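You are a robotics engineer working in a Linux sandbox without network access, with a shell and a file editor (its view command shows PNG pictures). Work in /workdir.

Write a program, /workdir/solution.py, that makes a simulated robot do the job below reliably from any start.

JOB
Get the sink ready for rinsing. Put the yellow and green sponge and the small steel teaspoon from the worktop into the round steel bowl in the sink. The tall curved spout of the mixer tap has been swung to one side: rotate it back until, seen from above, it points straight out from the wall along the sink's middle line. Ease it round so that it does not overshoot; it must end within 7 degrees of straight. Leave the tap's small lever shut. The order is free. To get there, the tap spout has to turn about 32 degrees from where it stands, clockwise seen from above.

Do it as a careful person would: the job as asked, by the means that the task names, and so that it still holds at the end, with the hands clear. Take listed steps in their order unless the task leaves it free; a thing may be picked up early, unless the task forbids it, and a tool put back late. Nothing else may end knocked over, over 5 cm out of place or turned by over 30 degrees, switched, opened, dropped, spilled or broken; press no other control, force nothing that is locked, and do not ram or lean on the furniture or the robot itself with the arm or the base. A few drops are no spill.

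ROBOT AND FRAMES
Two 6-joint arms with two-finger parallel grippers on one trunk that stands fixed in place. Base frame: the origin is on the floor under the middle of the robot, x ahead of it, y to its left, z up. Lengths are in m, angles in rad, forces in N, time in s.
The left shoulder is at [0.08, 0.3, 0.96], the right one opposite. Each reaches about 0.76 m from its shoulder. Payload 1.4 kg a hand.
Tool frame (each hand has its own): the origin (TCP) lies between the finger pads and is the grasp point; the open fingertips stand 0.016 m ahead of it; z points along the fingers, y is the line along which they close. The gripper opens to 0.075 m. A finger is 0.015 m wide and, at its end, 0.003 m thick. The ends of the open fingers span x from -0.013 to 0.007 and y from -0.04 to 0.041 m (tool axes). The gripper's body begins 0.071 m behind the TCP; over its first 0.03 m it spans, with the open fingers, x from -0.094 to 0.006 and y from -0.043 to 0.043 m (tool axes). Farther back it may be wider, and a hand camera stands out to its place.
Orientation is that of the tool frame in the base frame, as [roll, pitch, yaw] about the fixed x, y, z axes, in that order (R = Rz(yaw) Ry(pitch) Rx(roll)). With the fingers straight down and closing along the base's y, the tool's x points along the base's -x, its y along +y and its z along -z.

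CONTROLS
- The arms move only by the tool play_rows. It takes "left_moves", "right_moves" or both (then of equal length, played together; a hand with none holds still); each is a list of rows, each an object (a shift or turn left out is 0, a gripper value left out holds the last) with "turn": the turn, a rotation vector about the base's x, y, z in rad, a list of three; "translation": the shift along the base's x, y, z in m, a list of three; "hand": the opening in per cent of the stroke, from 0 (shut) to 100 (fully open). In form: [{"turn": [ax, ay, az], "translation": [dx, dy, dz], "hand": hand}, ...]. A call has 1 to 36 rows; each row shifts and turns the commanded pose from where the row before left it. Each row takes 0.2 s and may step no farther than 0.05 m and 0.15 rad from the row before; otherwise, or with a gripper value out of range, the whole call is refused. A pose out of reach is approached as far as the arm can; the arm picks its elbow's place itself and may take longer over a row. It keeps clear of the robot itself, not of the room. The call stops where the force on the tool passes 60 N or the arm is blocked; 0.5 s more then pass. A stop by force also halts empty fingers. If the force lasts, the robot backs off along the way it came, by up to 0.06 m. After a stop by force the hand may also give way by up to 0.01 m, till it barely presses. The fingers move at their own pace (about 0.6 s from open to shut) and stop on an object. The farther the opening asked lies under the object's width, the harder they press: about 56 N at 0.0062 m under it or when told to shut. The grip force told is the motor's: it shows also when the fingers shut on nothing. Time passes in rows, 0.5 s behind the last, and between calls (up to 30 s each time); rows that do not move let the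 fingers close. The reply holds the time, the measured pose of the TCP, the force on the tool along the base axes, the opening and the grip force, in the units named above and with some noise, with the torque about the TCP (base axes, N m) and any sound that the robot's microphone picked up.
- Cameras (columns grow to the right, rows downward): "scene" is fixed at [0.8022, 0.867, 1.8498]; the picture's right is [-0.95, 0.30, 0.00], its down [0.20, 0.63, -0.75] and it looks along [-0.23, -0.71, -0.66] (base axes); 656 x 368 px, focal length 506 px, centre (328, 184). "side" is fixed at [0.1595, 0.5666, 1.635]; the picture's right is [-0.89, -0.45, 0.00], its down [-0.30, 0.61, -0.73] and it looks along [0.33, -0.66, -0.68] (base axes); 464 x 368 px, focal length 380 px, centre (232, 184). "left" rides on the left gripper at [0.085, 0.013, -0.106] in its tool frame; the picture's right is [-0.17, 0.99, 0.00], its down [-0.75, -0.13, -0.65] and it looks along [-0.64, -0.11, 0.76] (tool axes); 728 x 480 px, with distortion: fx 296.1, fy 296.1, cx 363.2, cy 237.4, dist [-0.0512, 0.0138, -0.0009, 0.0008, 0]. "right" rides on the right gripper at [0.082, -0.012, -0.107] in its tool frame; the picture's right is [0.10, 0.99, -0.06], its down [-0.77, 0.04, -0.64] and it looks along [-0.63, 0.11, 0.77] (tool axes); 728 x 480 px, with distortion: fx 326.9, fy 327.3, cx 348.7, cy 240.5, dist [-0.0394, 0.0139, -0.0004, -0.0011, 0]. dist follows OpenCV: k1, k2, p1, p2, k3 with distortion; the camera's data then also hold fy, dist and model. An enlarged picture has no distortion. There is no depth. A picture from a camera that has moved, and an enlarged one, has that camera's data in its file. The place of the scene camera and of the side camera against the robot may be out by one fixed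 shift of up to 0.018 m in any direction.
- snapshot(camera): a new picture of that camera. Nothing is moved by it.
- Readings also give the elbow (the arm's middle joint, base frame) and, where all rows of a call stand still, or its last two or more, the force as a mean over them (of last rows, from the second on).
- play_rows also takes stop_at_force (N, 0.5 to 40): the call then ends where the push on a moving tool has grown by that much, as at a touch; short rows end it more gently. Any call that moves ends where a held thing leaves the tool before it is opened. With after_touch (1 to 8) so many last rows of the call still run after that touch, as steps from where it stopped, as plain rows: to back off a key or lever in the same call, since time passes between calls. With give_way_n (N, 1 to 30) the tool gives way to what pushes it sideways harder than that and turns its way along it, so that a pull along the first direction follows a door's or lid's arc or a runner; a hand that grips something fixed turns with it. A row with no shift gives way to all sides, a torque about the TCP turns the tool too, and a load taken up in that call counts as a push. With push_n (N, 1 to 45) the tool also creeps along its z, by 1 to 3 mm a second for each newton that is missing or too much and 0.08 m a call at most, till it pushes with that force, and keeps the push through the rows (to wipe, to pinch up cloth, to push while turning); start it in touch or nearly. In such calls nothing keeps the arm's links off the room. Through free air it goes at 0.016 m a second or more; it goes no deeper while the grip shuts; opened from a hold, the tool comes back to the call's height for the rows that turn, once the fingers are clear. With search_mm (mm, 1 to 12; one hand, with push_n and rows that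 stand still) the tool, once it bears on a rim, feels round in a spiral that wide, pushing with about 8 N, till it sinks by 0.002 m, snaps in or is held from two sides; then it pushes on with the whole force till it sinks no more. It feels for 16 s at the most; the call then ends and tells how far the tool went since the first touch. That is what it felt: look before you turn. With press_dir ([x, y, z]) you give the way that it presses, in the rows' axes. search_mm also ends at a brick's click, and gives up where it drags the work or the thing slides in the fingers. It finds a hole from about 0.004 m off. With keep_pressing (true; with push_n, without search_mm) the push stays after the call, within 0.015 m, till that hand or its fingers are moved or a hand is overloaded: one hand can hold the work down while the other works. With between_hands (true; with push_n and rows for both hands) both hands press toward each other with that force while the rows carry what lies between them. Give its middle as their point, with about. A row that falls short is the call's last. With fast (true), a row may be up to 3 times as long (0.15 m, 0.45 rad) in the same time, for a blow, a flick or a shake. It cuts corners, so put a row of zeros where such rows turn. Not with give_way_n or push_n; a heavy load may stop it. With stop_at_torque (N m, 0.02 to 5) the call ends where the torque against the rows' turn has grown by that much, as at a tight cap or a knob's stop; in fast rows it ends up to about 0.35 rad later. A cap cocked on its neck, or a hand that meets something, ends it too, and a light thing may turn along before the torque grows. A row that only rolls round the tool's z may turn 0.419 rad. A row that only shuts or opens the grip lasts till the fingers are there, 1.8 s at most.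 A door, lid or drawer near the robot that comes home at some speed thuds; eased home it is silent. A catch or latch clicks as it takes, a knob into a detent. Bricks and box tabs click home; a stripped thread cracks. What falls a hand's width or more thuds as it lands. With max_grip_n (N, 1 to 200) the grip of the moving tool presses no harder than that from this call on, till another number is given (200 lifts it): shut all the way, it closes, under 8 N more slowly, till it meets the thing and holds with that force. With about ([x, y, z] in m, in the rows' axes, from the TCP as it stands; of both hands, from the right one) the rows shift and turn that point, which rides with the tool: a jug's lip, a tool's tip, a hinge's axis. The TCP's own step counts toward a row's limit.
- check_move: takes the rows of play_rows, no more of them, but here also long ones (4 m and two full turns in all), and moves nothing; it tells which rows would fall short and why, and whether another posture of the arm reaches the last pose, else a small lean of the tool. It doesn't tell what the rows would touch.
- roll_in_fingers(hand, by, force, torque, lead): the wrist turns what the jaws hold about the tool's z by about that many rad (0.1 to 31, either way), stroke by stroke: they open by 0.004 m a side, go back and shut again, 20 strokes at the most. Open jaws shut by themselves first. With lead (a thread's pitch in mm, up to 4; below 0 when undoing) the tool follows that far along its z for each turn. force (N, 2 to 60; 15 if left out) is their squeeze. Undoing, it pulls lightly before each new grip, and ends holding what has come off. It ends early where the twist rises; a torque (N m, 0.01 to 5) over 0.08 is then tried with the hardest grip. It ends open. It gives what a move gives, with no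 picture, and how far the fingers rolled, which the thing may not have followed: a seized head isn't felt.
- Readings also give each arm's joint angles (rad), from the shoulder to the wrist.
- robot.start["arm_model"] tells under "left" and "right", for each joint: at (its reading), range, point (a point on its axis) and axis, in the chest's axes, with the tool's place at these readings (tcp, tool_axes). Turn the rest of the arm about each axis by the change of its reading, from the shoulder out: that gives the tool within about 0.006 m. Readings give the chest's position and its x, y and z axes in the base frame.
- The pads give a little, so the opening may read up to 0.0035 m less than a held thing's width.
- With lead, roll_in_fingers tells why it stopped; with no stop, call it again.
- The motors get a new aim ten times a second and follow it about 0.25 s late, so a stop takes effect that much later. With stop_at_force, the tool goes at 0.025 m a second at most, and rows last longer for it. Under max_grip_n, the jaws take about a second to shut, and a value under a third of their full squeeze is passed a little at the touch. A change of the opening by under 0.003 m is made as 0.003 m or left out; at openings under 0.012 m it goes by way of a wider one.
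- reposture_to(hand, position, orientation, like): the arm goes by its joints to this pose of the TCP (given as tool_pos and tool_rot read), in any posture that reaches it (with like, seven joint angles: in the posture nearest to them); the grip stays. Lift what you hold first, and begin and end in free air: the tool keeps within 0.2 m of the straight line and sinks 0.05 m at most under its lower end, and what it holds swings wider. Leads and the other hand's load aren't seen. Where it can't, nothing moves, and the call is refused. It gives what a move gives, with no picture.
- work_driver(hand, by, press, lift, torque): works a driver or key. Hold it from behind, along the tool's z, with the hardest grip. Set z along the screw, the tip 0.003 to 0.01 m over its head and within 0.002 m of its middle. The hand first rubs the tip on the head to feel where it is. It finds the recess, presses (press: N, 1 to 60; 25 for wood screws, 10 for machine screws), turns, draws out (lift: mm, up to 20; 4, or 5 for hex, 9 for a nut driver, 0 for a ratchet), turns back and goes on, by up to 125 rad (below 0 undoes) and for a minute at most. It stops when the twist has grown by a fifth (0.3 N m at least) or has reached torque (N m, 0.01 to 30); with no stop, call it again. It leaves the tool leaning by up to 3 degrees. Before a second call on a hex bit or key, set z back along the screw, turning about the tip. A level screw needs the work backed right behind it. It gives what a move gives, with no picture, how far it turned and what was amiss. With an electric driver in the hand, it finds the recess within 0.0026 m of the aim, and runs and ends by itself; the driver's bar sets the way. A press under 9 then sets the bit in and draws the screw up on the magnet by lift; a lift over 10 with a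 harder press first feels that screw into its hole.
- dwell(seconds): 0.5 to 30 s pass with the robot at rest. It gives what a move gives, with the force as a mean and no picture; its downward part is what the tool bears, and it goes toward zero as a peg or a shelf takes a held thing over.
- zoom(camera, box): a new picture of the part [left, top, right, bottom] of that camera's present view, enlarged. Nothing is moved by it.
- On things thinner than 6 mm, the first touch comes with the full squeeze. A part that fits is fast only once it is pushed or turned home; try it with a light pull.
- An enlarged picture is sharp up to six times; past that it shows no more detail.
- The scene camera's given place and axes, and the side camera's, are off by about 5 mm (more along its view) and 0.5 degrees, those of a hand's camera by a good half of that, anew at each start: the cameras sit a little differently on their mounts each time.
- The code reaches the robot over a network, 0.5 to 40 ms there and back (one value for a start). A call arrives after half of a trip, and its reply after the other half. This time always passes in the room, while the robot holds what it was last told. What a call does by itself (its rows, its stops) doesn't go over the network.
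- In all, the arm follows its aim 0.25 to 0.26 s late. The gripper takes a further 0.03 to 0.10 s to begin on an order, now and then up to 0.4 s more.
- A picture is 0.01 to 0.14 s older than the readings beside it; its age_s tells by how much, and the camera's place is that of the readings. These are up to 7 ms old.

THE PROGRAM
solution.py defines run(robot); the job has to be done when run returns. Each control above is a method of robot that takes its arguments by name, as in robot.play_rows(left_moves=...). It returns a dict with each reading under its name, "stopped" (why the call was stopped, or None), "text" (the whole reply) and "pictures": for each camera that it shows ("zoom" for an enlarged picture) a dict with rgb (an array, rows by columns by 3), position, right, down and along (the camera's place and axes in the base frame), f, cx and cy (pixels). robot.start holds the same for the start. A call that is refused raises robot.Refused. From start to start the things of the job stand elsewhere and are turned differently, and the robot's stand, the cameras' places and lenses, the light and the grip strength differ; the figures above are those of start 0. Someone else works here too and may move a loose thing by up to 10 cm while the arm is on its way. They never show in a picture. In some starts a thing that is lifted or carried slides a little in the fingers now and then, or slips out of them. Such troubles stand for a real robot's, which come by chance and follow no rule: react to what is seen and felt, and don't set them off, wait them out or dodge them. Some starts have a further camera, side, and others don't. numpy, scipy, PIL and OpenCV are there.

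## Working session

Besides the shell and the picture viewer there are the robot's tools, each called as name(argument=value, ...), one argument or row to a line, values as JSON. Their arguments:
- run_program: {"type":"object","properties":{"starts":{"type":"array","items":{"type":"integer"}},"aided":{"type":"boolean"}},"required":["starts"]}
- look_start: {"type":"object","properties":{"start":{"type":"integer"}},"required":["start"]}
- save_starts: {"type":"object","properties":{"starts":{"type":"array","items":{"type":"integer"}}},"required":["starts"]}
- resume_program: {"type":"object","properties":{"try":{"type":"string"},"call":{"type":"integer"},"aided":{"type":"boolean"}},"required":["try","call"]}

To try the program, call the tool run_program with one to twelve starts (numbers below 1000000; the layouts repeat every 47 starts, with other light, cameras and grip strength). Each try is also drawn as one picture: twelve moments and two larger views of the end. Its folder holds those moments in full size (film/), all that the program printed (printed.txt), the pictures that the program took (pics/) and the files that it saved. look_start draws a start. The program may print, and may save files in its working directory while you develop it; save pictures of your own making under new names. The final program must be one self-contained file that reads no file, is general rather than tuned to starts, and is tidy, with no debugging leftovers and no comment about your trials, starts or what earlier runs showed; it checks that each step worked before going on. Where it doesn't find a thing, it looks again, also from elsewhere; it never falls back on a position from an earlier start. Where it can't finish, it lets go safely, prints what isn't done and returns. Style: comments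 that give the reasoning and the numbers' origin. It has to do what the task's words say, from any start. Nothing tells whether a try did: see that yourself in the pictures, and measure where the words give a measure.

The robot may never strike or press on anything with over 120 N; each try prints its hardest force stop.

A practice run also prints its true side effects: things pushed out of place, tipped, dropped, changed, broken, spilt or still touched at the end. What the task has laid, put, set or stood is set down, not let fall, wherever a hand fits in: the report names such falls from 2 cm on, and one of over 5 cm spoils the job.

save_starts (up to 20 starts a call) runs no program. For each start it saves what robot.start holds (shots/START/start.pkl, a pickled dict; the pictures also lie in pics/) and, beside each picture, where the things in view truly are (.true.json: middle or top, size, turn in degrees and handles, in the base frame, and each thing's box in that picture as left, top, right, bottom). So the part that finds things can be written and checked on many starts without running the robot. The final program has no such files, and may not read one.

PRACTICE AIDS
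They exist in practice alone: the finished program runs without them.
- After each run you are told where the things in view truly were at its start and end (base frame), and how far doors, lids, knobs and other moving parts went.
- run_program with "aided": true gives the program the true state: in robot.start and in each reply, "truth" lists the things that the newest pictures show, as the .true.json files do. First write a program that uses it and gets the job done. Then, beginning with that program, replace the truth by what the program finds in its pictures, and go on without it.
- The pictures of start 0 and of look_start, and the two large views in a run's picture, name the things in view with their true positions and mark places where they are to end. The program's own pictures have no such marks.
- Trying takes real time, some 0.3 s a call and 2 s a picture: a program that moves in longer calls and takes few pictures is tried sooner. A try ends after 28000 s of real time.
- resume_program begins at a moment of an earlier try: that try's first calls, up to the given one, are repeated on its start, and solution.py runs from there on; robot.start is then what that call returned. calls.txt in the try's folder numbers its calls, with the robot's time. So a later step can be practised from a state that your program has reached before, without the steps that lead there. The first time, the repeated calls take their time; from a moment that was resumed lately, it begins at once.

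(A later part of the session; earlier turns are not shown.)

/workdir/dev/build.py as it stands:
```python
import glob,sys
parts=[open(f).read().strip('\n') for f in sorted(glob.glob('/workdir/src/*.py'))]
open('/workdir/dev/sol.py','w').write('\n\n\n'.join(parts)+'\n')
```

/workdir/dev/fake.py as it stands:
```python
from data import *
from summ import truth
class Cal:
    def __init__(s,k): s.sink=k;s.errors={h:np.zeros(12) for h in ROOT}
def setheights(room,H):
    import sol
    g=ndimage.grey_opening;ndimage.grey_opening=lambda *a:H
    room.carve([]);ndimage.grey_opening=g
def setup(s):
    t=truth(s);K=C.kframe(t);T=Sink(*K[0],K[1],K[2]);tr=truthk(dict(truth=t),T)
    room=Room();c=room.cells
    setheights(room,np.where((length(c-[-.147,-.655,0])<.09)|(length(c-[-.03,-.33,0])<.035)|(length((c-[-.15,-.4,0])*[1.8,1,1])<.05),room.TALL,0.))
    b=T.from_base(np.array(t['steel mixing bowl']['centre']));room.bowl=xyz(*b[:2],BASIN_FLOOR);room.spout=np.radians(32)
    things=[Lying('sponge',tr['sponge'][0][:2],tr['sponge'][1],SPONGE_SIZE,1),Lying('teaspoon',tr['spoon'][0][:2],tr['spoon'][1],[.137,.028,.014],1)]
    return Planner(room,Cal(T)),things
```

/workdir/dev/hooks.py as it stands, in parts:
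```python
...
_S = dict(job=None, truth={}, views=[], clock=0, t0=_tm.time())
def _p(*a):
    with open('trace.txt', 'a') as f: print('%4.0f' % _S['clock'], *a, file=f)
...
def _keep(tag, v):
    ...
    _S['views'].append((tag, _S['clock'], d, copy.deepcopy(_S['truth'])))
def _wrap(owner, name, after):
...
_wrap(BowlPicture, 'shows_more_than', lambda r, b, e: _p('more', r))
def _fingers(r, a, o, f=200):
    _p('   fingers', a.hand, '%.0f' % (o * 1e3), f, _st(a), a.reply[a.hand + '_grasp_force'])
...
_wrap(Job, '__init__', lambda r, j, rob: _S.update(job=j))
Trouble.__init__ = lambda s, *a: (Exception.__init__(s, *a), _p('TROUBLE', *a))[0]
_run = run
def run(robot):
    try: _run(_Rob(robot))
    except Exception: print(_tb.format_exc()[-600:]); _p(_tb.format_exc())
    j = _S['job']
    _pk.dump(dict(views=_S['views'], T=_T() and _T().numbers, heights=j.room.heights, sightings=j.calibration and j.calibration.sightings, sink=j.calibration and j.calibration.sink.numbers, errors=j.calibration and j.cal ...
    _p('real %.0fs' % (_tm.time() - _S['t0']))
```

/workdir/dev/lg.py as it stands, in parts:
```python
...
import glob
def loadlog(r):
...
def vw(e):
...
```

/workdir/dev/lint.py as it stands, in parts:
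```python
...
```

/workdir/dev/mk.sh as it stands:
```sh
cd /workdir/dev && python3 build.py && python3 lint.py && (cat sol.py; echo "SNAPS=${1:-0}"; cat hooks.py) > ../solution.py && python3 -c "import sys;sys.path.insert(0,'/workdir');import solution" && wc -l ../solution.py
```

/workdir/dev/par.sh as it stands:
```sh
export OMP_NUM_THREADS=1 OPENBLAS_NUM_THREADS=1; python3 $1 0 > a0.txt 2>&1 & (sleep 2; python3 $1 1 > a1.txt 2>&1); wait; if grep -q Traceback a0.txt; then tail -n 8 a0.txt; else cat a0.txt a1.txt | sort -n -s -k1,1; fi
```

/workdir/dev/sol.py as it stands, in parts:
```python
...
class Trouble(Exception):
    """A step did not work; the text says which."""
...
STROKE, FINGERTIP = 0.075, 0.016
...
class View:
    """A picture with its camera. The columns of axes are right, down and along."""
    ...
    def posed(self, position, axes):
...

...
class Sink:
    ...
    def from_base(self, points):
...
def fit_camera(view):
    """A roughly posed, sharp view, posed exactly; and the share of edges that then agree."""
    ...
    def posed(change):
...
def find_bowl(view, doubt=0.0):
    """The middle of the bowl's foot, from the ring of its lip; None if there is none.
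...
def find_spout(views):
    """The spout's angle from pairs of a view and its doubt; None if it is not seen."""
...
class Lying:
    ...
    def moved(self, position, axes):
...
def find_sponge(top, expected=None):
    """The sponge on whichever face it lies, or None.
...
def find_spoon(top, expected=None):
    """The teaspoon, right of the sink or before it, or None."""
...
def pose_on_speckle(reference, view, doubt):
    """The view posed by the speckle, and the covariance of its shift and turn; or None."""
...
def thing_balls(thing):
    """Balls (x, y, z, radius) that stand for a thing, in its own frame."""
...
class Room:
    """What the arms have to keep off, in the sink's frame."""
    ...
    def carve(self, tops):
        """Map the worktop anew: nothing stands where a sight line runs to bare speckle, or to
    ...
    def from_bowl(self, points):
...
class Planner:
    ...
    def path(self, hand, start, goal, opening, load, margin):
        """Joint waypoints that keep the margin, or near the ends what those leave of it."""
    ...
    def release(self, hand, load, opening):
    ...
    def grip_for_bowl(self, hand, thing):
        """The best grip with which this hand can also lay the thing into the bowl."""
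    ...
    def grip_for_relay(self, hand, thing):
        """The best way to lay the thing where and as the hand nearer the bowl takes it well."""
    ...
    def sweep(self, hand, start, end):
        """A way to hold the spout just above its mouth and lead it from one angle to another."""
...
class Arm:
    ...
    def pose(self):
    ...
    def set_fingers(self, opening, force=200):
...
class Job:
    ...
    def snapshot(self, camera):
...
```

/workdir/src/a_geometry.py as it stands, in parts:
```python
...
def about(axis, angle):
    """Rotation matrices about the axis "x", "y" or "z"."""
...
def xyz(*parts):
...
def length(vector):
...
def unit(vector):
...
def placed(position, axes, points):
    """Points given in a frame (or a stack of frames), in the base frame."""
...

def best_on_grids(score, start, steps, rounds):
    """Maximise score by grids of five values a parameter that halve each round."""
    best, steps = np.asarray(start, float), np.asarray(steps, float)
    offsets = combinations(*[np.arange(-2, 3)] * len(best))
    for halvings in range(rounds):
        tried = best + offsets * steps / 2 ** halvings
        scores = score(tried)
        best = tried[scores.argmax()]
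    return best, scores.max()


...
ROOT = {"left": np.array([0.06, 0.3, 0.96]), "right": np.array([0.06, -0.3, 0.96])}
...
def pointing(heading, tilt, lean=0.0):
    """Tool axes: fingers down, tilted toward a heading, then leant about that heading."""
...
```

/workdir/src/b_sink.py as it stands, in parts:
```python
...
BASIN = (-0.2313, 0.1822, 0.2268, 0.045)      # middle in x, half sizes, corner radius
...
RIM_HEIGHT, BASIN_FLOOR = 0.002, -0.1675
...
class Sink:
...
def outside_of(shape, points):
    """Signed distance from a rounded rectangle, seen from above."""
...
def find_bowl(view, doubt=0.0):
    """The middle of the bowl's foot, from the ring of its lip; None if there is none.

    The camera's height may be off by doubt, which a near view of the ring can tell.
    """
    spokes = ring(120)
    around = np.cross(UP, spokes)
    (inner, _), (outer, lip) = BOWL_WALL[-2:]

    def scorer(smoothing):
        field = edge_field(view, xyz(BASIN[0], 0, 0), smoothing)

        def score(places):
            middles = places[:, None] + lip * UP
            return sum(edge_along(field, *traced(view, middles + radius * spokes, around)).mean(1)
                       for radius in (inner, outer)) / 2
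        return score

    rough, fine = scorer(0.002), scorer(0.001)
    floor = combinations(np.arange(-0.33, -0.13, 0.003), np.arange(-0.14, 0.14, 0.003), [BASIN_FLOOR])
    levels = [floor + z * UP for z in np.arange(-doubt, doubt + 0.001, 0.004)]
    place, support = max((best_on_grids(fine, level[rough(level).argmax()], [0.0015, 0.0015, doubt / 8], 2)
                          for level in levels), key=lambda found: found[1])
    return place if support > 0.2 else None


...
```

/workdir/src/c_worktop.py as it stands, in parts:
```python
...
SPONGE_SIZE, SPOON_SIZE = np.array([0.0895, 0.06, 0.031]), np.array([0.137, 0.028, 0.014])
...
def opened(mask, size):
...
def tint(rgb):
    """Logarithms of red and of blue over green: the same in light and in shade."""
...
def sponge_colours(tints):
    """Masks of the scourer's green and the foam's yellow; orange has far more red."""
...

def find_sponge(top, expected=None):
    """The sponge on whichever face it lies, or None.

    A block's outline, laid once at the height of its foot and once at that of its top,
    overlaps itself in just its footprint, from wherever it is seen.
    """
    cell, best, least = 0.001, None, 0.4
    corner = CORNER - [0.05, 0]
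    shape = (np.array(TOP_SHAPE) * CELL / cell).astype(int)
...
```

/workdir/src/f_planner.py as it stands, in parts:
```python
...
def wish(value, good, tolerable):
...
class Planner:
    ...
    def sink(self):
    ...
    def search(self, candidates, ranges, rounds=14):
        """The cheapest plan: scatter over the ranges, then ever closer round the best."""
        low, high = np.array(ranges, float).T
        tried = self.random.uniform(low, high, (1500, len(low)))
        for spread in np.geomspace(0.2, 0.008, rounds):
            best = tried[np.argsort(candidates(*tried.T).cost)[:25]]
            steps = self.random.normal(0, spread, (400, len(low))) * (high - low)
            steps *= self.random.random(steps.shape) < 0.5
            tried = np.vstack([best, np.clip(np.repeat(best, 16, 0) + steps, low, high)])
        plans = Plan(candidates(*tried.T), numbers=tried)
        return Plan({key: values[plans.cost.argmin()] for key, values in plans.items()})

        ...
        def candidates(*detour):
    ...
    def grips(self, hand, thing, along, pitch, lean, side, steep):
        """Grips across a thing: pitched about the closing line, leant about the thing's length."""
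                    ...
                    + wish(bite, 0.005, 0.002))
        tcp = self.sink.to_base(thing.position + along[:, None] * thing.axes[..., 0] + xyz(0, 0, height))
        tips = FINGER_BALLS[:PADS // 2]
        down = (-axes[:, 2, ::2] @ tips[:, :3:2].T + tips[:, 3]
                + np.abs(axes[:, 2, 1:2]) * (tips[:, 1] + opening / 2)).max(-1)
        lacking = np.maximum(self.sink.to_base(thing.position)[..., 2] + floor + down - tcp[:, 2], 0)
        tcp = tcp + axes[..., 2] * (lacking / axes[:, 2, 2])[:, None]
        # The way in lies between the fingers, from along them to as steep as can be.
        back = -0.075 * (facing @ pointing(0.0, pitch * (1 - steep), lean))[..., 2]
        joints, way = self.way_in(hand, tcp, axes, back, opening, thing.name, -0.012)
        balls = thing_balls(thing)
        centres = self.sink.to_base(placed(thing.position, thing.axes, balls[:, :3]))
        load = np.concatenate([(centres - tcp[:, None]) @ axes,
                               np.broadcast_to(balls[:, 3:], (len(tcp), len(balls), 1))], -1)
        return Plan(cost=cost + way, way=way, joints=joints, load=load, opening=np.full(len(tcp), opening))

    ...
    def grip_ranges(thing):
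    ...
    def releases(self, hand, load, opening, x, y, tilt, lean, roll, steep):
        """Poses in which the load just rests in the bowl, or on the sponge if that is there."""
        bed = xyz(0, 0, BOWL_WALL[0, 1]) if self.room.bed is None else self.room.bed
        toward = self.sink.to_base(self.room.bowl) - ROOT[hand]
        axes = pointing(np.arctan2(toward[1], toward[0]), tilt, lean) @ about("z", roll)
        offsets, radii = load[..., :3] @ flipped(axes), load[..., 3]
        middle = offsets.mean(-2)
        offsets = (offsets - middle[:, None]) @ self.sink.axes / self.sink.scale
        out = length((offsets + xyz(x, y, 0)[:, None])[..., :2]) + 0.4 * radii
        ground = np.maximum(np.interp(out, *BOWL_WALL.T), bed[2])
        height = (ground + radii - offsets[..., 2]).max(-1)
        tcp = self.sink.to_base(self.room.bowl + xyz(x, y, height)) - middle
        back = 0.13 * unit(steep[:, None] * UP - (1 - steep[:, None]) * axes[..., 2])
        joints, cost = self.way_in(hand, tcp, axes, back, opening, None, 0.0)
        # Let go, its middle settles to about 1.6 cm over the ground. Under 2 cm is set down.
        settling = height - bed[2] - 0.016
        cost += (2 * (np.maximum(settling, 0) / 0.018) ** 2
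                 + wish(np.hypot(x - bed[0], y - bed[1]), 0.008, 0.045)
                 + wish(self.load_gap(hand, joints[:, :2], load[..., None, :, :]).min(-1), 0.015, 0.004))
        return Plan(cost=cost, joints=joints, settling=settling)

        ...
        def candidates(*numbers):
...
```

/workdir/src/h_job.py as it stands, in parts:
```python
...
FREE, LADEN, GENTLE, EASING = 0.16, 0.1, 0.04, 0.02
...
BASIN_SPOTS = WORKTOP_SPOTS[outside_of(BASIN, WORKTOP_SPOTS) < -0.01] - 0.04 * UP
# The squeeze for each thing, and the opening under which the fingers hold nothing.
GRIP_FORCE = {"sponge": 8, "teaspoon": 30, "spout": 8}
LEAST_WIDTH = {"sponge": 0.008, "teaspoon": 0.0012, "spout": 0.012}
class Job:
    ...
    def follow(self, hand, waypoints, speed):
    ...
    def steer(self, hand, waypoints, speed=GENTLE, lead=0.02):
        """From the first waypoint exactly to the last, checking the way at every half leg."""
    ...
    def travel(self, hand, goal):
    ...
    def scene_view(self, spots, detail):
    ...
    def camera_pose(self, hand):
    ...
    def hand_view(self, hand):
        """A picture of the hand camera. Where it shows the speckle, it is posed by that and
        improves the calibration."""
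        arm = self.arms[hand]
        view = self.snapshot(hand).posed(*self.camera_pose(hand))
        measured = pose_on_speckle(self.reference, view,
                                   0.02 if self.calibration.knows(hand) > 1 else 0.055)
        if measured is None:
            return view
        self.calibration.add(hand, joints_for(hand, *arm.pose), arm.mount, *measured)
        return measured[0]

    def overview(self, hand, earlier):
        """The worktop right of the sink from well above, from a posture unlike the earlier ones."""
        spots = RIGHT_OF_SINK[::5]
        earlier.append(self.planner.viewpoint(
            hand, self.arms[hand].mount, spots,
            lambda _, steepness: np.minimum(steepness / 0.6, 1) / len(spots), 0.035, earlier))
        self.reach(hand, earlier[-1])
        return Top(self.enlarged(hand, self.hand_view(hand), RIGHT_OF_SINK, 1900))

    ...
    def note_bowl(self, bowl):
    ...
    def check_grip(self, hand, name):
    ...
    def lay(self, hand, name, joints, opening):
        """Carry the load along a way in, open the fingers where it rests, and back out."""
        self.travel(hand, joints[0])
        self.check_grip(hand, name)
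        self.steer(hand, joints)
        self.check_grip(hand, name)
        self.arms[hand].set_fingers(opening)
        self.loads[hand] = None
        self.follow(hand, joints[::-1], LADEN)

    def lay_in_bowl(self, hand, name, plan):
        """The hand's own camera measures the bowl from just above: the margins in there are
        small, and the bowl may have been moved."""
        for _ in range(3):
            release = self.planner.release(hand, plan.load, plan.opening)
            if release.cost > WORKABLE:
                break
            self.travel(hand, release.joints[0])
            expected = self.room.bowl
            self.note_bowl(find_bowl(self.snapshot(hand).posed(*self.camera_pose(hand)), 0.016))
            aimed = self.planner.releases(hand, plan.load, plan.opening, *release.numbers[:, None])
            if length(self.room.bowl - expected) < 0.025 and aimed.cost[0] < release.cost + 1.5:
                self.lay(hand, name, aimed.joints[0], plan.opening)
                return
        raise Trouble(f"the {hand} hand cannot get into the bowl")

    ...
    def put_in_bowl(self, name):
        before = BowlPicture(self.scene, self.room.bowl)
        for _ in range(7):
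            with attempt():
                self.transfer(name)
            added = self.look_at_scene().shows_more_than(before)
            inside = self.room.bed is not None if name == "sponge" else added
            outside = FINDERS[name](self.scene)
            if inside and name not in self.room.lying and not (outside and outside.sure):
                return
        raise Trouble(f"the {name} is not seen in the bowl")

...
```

```bash
cd /workdir/dev && cat > t_mem.py <<'E'
from fake import *
from lg import loadlog,vw
import tracemalloc as tm
def m(n,f):
    tm.start();t=time.time();r=f();c,p=tm.get_traced_memory();tm.stop();print(n,'kept %d peak %d MB %.1fs'%(c/1e6,p/1e6,time.time()-t));return r
L=loadlog('016_start12');V=L['views'];print([(e[0],vw(e).rgb.shape[:2]) for e in V if e[0] in('ref','right+','left+')][:8])
ref=vw(V[0]);top=m('Top',lambda:Top(ref));m('fit',lambda:fit_camera(ref));m('bowl',lambda:find_bowl(ref));m('spout',lambda:find_spout([(ref,.012)]))
m('sponge',lambda:find_sponge(top));m('spoon',lambda:find_spoon(top));h=vw([e for e in V if e[0]=='left'][0]);m('speckle',lambda:pose_on_speckle(top,h,.02));m('bowlh',lambda:find_bowl(h,.016))
r=Room();m('carve',lambda:r.carve([top]))
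P,th=setup(12);p=m('grip',lambda:P.grip_for_bowl('left',th[1]));m('relay',lambda:P.grip_for_relay('right',th[1]));m('sweep',lambda:P.sweep('left',.5,0));q=P.release('left',p.load,.026)
m('path',lambda:P.path('left',p.joints[0],q.joints[0],.01,p.load,.025))
E
python t_mem.py
```

```text
[('ref', (1900, 2426)), ('right+', (899, 2481)), ('right+', (902, 2516)), ('right+', (899, 2460)), ('left+', (846, 2018)), ('right+', (899, 2477)), ('left+', (842, 2015)), ('left+', (709, 733))]
Top kept 61 peak 154 MB 0.3s
fit kept 0 peak 261 MB 0.9s
bowl kept 0 peak 250 MB 0.5s
spout kept 0 peak 147 MB 1.8s
sponge kept 0 peak 28 MB 0.1s
spoon kept 0 peak 89 MB 3.2s
speckle kept 0 peak 45 MB 1.0s
bowlh kept 0 peak 112 MB 1.6s
carve kept 3 peak 26 MB 0.1s
grip kept 0 peak 66 MB 2.0s
relay kept 0 peak 68 MB 6.5s
sweep kept 0 peak 133 MB 1.3s
path kept 0 peak 445 MB 2.6s
```

```bash
cd /workdir && python - <<'E'
def rep(a,b):
    global s
    assert s.count(a)==1,(s.count(a),a)
    s=s.replace(a,b)
p='src/a_geometry.py'; s=open(p).read()
rep('''def best_on_grids(''','''def in_batches(score, tried):
    """Score many candidates a few hundred at a time, which keeps the arrays small."""
    return np.concatenate([score(batch) for batch in np.array_split(tried, len(tried) // 300 + 1)])


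def best_on_grids(''')
open(p,'w').write(s)
p='src/b_sink.py'; s=open(p).read()
rep('''    place, support = max((best_on_grids(fine, level[rough(level).argmax()], [0.0015, 0.0015, doubt / 8], 2)
                          for level in levels), key=lambda found: found[1])
''','''    starts = [level[in_batches(rough, level).argmax()] for level in levels]
    place, support = max((best_on_grids(fine, start, [0.0015, 0.0015, doubt / 8], 2)
                          for start in starts), key=lambda found: found[1])
''')
open(p,'w').write(s)
p='src/f_planner.py'; s=open(p).read()
rep('best = tried[np.argsort(candidates(*tried.T).cost)[:25]]','best = tried[np.argsort(in_batches(lambda batch: candidates(*batch.T).cost, tried))[:25]]')
rep('''        back = -0.075 * (facing @ pointing(0.0, pitch * (1 - steep), lean))[..., 2]
''','''        inward = (facing @ pointing(0.0, pitch * (1 - steep), lean))[..., 2]
        back = -(0.075 - 0.7 * thing.position[..., 2:]) * inward
''')
open(p,'w').write(s)
E
cd dev; cat > t_basin.py <<'E'
from fake import *
rng=np.random.default_rng(int(sys.argv[1]))
for s in list(range(30))[int(sys.argv[1])::2]:
    P,things=setup(s);o=[];b0=P.room.bowl.copy()
    for th in things:
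        P.room.bowl=b0
        for i in range(1000):
            t=th.moved(xyz(rng.uniform(-.39,-.25),rng.uniform(-.21,-.1),BASIN_FLOOR),about('z',rng.uniform(-3.14,3.14)))
            sp=placed(t.position,t.axes,thing_balls(t)[:,:3])
            if outside_of(BASIN,sp).max()<-.012 and P.room.from_bowl(sp).min()>.006 and length((sp-b0)[:,:2]).min()>.06: break
        c=[]
        far=xyz(-.19,.09,BASIN_FLOOR)
        for b in (b0,b0+.045*unit(far-b0),far):
            P.room.bowl=b
            c.append(min(P.search(lambda *n:P.grips(h,t,*n),P.grip_ranges(t)).cost for h in ROOT))
        o.append('%s'%np.minimum(c,99).astype(int))
    print(s,*o,flush=True)
E
bash par.sh t_basin.py | paste - - -
```

```text
0 [52 53 53] [39 44 40]	1 [49 39 22] [42  1  0]	2 [52 51 51] [58 58 58]
3 [59 59 60] [44 40  1]	4 [55 25 40] [39  0  0]	5 [29  9  9] [60 46 36]
6 [62 62 62] [24 23 23]	7 [39  5  1] [0 0 0]	8 [57 75 56] [35 38  0]
9 [17  2  2] [26  1  1]	10 [32  2  1] [47 40 40]	11 [40 15 14] [ 4 16  0]
12 [44 23  3] [29  1  0]	13 [53 41 30] [25 24 24]	14 [44 40  7] [41 17  0]
15 [27 39  0] [27 33  0]	16 [52 53 53] [6 0 0]	17 [56 56 51] [47 36  1]
18 [1 0 0] [1 6 0]	19 [54 42 25] [48  0  0]	20 [56 24 29] [54 54 54]
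21 [ 5 21  7] [1 1 1]	22 [79 75 47] [53 53 53]	23 [54 54 54] [0 0 0]
24 [33  2  1] [33 29  1]	25 [55 54 59] [58 58 58]	26 [52 50 41] [49 52  0]
27 [35  6  0] [54 54 54]	28 [64 64 64] [49 56 25]	29 [63 63 48] [1 1 1]
```

```bash
cd /workdir && cat > solution.py <<'E'
import numpy as np
from scipy.spatial.transform import Rotation as R
def run(robot):
    r=robot.start
    A=R.from_euler('xyz',r['left_tool_rot']).as_matrix()
    v=np.array([0.5911, 0.2304, 0.8984])-r['left_tool_pos']
    def go(v,n): return robot.play_rows(left_moves=[{"translation":(np.array(v)/n).tolist()}]*n+[{}]*2)
    def sp(t,r): print(t,r['left_tool_pos'],r['left_width'],[t['centre'] for t in robot.snapshot(camera='scene')['truth'] if t['name']=='sponge'])
    sp('start',r)
    r=robot.play_rows(left_moves=[{"translation":(k*0.012*A[:,1]).tolist()} for k in (1,0,-2,0,2,0,-2,0,1)]); sp('shaken',r)
    sp('up',go(v*.3,8)); go(-v*.3,8)
    r=robot.play_rows(left_moves=[{"hand":0},{},{},{}],max_grip_n=4); sp('shut',r)
E
```

```text
(no output)
```

resume_program(
  try="016_start2",
  call=82,
  aided=true,
)

```text
start 2: the program ran to its end; ended at 184 s after 8 calls; force stops 0; side effects: sponge is still touched; picture: runs/022_start2/film.png
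truly, at the start (base frame, m): sponge middle [0.483, -0.146, 0.907]; steel mixing bowl middle [0.658, 0.182, 0.786], turned 179.0 degrees; teaspoon middle [0.645, -0.214, 0.898], turned 38.0 degrees; tap spout middle [0.842, 0.194, 1.156], turned to 32.0 degrees (shut 0.0, open 60.0); dish brush middle [0.563, -0.517, 0.91], turned -106.0 degrees; top drawer middle [0.668, -0.407, 0.763], slid to 0.0 (shut 0.0, open 0.463)
truly, at the end (base frame, m): sponge middle [0.64, 0.192, 0.751]; steel mixing bowl middle [0.656, 0.183, 0.786], turned -179.0 degrees; teaspoon middle [0.645, -0.214, 0.898], turned 38.0 degrees; tap spout middle [0.842, 0.194, 1.156], turned to 32.0 degrees (shut 0.0, open 60.0); tap lever middle [0.908, 0.182, 0.961], turned to 0.0 degrees (shut 0.0, open 40.0); plug middle [0.884, 0.414, 0.906], turned -81.0 degrees; spray bottle middle [0.76, -0.117, 1.022], turned -111.0 degrees; washing-up liquid middle [0.869, -0.077, 0.962], turned -51.0 degrees; dish brush middle [0.563, -0.517, 0.91], turned -106.0 degrees; right sink cupboard door middle [0.433, 0.013, 0.431], turned to 0.0 degrees (shut 0.0, open 94.0); left sink cupboard door middle [0.399, 0.374, 0.431], turned to 0.0 degrees (shut 0.0, open 94.0)
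truly, parts that move: tap spout turns from 0 (shut) to 60 (open) degrees: 32 at the start, 32 to 32 on the way, 32 at the end; top drawer slides from 0 (shut) to 463 (open) mm: 0 at the start, 0 to 0 on the way, 0 at the end; kettle switch turns from 0 (shut) to 14 (open) degrees: 0 at the start, 0 to 0 on the way, 0 at the end; spray bottle trigger turns from 0 (shut) to 20 (open) degrees: -0 at the start, -0 to -0 on the way, -0 at the end; washing-up liquid pump slides from 0 (shut) to 13 (open) mm: -0 at the start, -0 to -0 on the way, -0 at the end; kettle lid turns from 0 (shut) to 82 (open) degrees: -0 at the start, -0 to -0 on the way, -0 at the end; second drawer slides from 0 (shut) to 463 (open) mm: 0 at the start, 0 to 0 on the way, 0 at the end; tap lever turns from 0 (shut) to 40 (open) degrees: 0 at the start, 0 to 0 on the way, 0 at the end
start [0.6253, 0.2074, 0.7742] 0.075 [[0.644, 0.194, 0.754]]
shaken [0.6267, 0.2032, 0.7772] 0.075 [[0.644, 0.191, 0.753]]
up [0.6119, 0.2111, 0.7975] 0.075 [[0.629, 0.203, 0.763]]
shut [0.6246, 0.2065, 0.7744] 0.0541 [[0.64, 0.192, 0.751]]
```

```bash
cd /workdir && python - <<'E'
s=open('solution.py').read()
s=s[:s.index("    r=robot.play_rows(left_moves=[{\"translation\":(k*")]+'''    sp('up',go(v*.45,8)); go(-v*.45,8)
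    r=robot.play_rows(left_moves=[{"hand":0},{},{},{}],max_grip_n=4); sp('shut',r)
    r=robot.play_rows(left_moves=[{"hand":100},{},{},{}],max_grip_n=200)
    sp('up',go(v*.45,8)); go(-v*.45,8)
    go([0,0,-.02],5); sp('pressed',go([0,0,0],1)); go([0,0,.02],5)
    sp('up',go(v*.45,8))
'''
open('solution.py','w').write(s)
E
```

```text
(no output)
```

resume_program(
  try="016_start2",
  call=82,
  aided=true,
)

```text
start 2: the program ran to its end; ended at 196 s after 16 calls; force stops 0; side effects: none; picture: runs/023_start2/film.png
truly, at the start (base frame, m): sponge middle [0.483, -0.146, 0.907]; steel mixing bowl middle [0.658, 0.182, 0.786], turned 179.0 degrees; teaspoon middle [0.645, -0.214, 0.898], turned 38.0 degrees; tap spout middle [0.842, 0.194, 1.156], turned to 32.0 degrees (shut 0.0, open 60.0); dish brush middle [0.563, -0.517, 0.91], turned -106.0 degrees; top drawer middle [0.668, -0.407, 0.763], slid to 0.0 (shut 0.0, open 0.463)
truly, at the end (base frame, m): sponge middle [0.641, 0.194, 0.753]; steel mixing bowl middle [0.658, 0.182, 0.786], turned 179.0 degrees; teaspoon middle [0.645, -0.214, 0.898], turned 38.0 degrees; tap spout middle [0.842, 0.194, 1.156], turned to 32.0 degrees (shut 0.0, open 60.0); tap lever middle [0.908, 0.182, 0.961], turned to 0.0 degrees (shut 0.0, open 40.0); plug middle [0.884, 0.414, 0.906], turned -81.0 degrees; spray bottle middle [0.76, -0.117, 1.022], turned -111.0 degrees; washing-up liquid middle [0.869, -0.077, 0.962], turned -51.0 degrees; dish brush middle [0.563, -0.517, 0.91], turned -106.0 degrees
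truly, parts that move: tap spout turns from 0 (shut) to 60 (open) degrees: 32 at the start, 32 to 32 on the way, 32 at the end; top drawer slides from 0 (shut) to 463 (open) mm: 0 at the start, 0 to 0 on the way, 0 at the end; tap lever turns from 0 (shut) to 40 (open) degrees: 0 at the start, 0 to 0 on the way, 0 at the end; right sink cupboard door turns from 0 (shut) to 94 (open) degrees: 0 at the start, 0 to 0 on the way, 0 at the end; left sink cupboard door turns from 0 (shut) to 94 (open) degrees: 0 at the start, 0 to 0 on the way, 0 at the end
start [0.6253, 0.2074, 0.7742] 0.075 [[0.644, 0.194, 0.754]]
up [0.6081, 0.2141, 0.817] 0.075 [[0.618, 0.21, 0.778]]
shut [0.6257, 0.2077, 0.7721] 0.0568 [[0.637, 0.196, 0.753]]
up [0.6085, 0.2144, 0.8171] 0.0748 [[0.64, 0.195, 0.753]]
pressed [0.6273, 0.2065, 0.7593] 0.0748 [[0.64, 0.195, 0.753]]
up [0.6076, 0.2141, 0.8168] 0.0748 [[0.641, 0.194, 0.753]]
```

```bash
cd /workdir && python - <<'E'
def rep(a,b):
    global s
    assert s.count(a)==1,(s.count(a),a)
    s=s.replace(a,b)
p='src/f_planner.py'; s=open(p).read()
rep('''        # Let go, its middle settles to about 1.6 cm over the ground. Under 2 cm is set down.
        settling = height - bed[2] - 0.016
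        cost += (2 * (np.maximum(settling, 0) / 0.018) ** 2
''','''        # A tilted load tips flat when it is let go; by under 2 cm, that is still setting it
        # down. The pads have to stand steep, or it stays lying on the lower one.
        settling = height - max(bed[2] + SPOON_SIZE[2] / 2, SPONGE_SIZE[2] / 2 + 0.003)
        cost += (4 * wish(settling, 0.0, 0.026) + wish(np.abs(axes[:, 2, 1]), 0.35, 0.6)
''')
open(p,'w').write(s)

p='src/c_worktop.py'; s=open(p).read()
rep('''def find_sponge(top''','''def sponge_pixels(view):
    """Where a view shows the sponge's colours; most of any view is grey or black."""
    tints = tint(view.rgb)
    return opened(np.any(sponge_colours(tints - np.median(tints, (0, 1))), 0), 5)


def find_sponge(top''')
open(p,'w').write(s)

p='src/h_job.py'; s=open(p).read()
rep('"sponge": 8,','"sponge": 4,')
rep('''        self.travel(hand, joints[0])
        self.check_grip(hand, name)
        self.steer(hand, joints)
        self.check_grip(hand, name)
        self.arms[hand].set_fingers(opening)
        self.loads[hand] = None
        self.follow(hand, joints[::-1], LADEN)
''','''        arm = self.arms[hand]
        self.travel(hand, joints[0])
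        self.check_grip(hand, name)
        laden = self.snapshot(hand)
        for caught in (False, True, True):
            self.steer(hand, joints)
            if caught:
                arm.set_fingers(0, GRIP_FORCE[name])
            # Wider than for taking, so that the spoon's bowl passes between the fingers.
            arm.set_fingers(min(opening + 0.008, STROKE))
            self.loads[hand] = None
            self.follow(hand, joints[::-1], GENTLE)
            # The sponge can catch on an open finger; a new light grip, down there, frees it.
            if name != "sponge" or not still_in_sight(laden, self.snapshot(hand)):
                return
        raise Trouble(f"the {name} clings to the {hand} hand")
''')
rep('''            self.note_bowl(find_bowl(self.snapshot(hand).posed(*self.camera_pose(hand)), 0.016))
''','''            bowl = find_bowl(self.snapshot(hand).posed(*self.camera_pose(hand)), 0.016)
            if bowl is None or length(bowl - expected) > 0.025:
                # A ring so far off may be a reflection, so the scene camera has the last word.
                bowl = find_bowl(self.scene_view(BASIN_SPOTS, 2400))
            self.note_bowl(bowl)
''')
rep('for _ in range(7):','for _ in range(10):')
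open(p,'w').write(s)
p='src/c_worktop.py'; s=open(p).read()
rep('''def find_sponge(top''','''def still_in_sight(laden, emptied):
    """Whether a hand's camera sees the sponge where it did while the hand held it. Left
    behind, it is at least 1.6 times as far off and fills under 0.4 of that place."""
    place = sponge_pixels(laden)
    return np.sum(place & sponge_pixels(emptied)) > 0.6 * place.sum()


def find_sponge(top''')
open(p,'w').write(s)

p='dev/hooks.py'; s=open(p).read()
rep('''def _fingers(''','''_wrap(globals(), 'still_in_sight', lambda r, a, b: (_p('insight', r, sponge_pixels(a).sum(), sponge_pixels(b).sum(), '%.2f' % sponge_pixels(b)[sponge_pixels(a)].mean()), _keep('laden', a), _keep('emptied', b)))
def _fingers(''')
rep("""_p('real %.0fs' % (_tm.time() - _S['t0']))""","""import resource; _p('real %.0fs' % (_tm.time() - _S['t0']), resource.getrusage(0).ru_maxrss // 1000, 'MB')""")
rep("""Trouble.__init__ =""","""def _slip(r, a, rows, **k):
    if a.reply['stopped']: _p('STOP at', _S['job'].calibration and _S['job'].calibration.sink.from_base(a.pose[0]) * 1e3)
_wrap(Arm, 'send', _slip)
Trouble.__init__ =""")
open(p,'w').write(s)
E
bash dev/mk.sh; cd dev; python - <<'E'
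from data import *
def v(n):
    w=View.__new__(View);w.rgb=cv2.imread(n)[...,::-1].copy();return w
import glob
a=v('/workdir/runs/016_start2/pics/090_left.png');b=v(sorted(glob.glob('/workdir/runs/018_start2/pics/*_left.png'))[-1])
A,B=sponge_pixels(a),sponge_pixels(b);print(A.sum(),B.sum(),B[A].mean())
E
sed -i 's/,th,nx)/,th)/' t_plan.py; bash par.sh t_plan.py | cut -d'|' -f1,3,4 | paste - -
```

```text
undefined set() set() unused set() long [802, 803, 1100, 1101, 1151, 1197, 1211, 1239, 1251, 1267, 1268, 1271]
1969 ../solution.py
17806 15530 0.3984611928563406
0 | l 0.6+1.4 f14 | r 0.2+2.4 f9 	1 | l 27.5+1.4 f14 Rr 0.7 (0.0,0.3) | l 0.3+0.6 f7 
2 | l 0.6+1.2 f12 | r 0.4+40.8 f14 Rr 0.5 (0.0,0.2) 	3 | l 0.8+2.1 f17 | r 0.1+40.6 f7 Rr 0.9 (0.0,0.4) 
4 | l 1.4+1.8 f16 | r 0.3+42.1 f16 Rr 0.6 (0.0,0.2) 	5 | l 13.6+0.2 f5 Rr 1.9 (0.0,1.2) | l 5.7+0.6 f10 Rr 0.4 (0.0,0.1) 
6 | l 0.6+1.8 f13 | l 33.1+1.1 f13 Rr 0.5 (0.0,0.2) 	7 | l 0.8+21.1 f11 Rl 6.0 (0.1,3.9) | l 66.4+1.6 f14 Rr 3.0 (0.0,2.7) 
8 | l 31.2+0.8 f11 Rr 0.7 (0.0,0.2) | l 0.1+0.6 f9 	9 | l 0.6+1.2 f13 | l 0.1+0.4 f8 
10 | l 0.4+0.6 f8 | l 0.7+0.0 f1 	11 | l 1.1+1.6 f16 | l 2.9+0.7 f9 
12 | l 0.9+1.8 f16 | l 0.3+0.8 f9 	13 | r 1.2+39.0 f7 Rr 2.8 (0.0,1.8) | r 0.6+26.7 f24 Rr 0.8 (0.0,0.5) 
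14 | l 1.3+1.6 f13 | r 0.7+22.0 f21 Rr 0.7 (0.0,0.4) 	15 | l 0.6+1.0 f10 | r 1.1+40.6 f11 Rr 0.6 (0.0,0.2) 
16 | r 0.5+22.1 f20 Rr 3.8 (0.0,2.8) | r 0.9+7.0 f25 Rr 2.4 (0.0,1.7) 	17 | l 0.5+1.2 f12 | l 1.2+0.5 f8 
18 | l 0.9+1.9 f13 | l 0.5+0.5 f8 	19 | l 0.7+1.2 f12 | r 0.9+42.7 f14 Rr 0.5 (0.0,0.2) 
20 | l 2.4+1.5 f15 | r 1.1+5.3 f21 Rr 0.9 (0.0,0.5) 	21 | r 1.8+46.1 f24 Rr 1.8 (0.3,0.7) | l 1.3+0.0 f2 
22 | l 0.7+1.4 f13 | l 44.9+1.1 f14 Rr 32.0 (31.1,0.6) 	23 | l 32.5+0.9 f7 Rr 2.6 (0.0,1.5) | l 0.3+0.7 f10 
24 | l 1.6+3.3 f19 Rr 5.0 (0.2,3.2) | r 2.0+30.0 f26 Rr 2.3 (0.2,1.8) 	25 | l 35.0+1.4 f15 Rr 2.2 (0.0,1.5) | l 4.4+1.3 f13 Rr 0.5 (0.1,0.3) 
26 | l 1.8+1.9 f14 | r 0.1+1.0 f5 	27 | r 0.9+40.1 f9 Rr 2.1 (0.0,1.3) | l 0.5+0.3 f6 
28 | l 0.8+1.3 f11 | l 31.2+3.0 f20 Rr 0.9 (0.1,0.4) 	29 | l 6.9+2.7 f19 Rr 1.7 (0.0,1.1) | l 28.0+1.1 f13 Rr 1.2 (0.7,0.1) 
```

```bash
cd /workdir && python - <<'E'
p='src/c_worktop.py'; s=open(p).read()
a=s.index('def still_in_sight'); b=s.index('def find_sponge')
s=s[:a]+'''def still_in_sight(laden, emptied):
    return sponge_pixels(emptied).sum() > 0.8 * sponge_pixels(laden).sum()


'''+s[b:]
open(p,'w').write(s)
E
bash dev/mk.sh
```

```text
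undefined set() set() unused set() long [799, 800, 1097, 1098, 1148, 1194, 1208, 1236, 1248, 1264, 1265, 1268]
1966 ../solution.py
```

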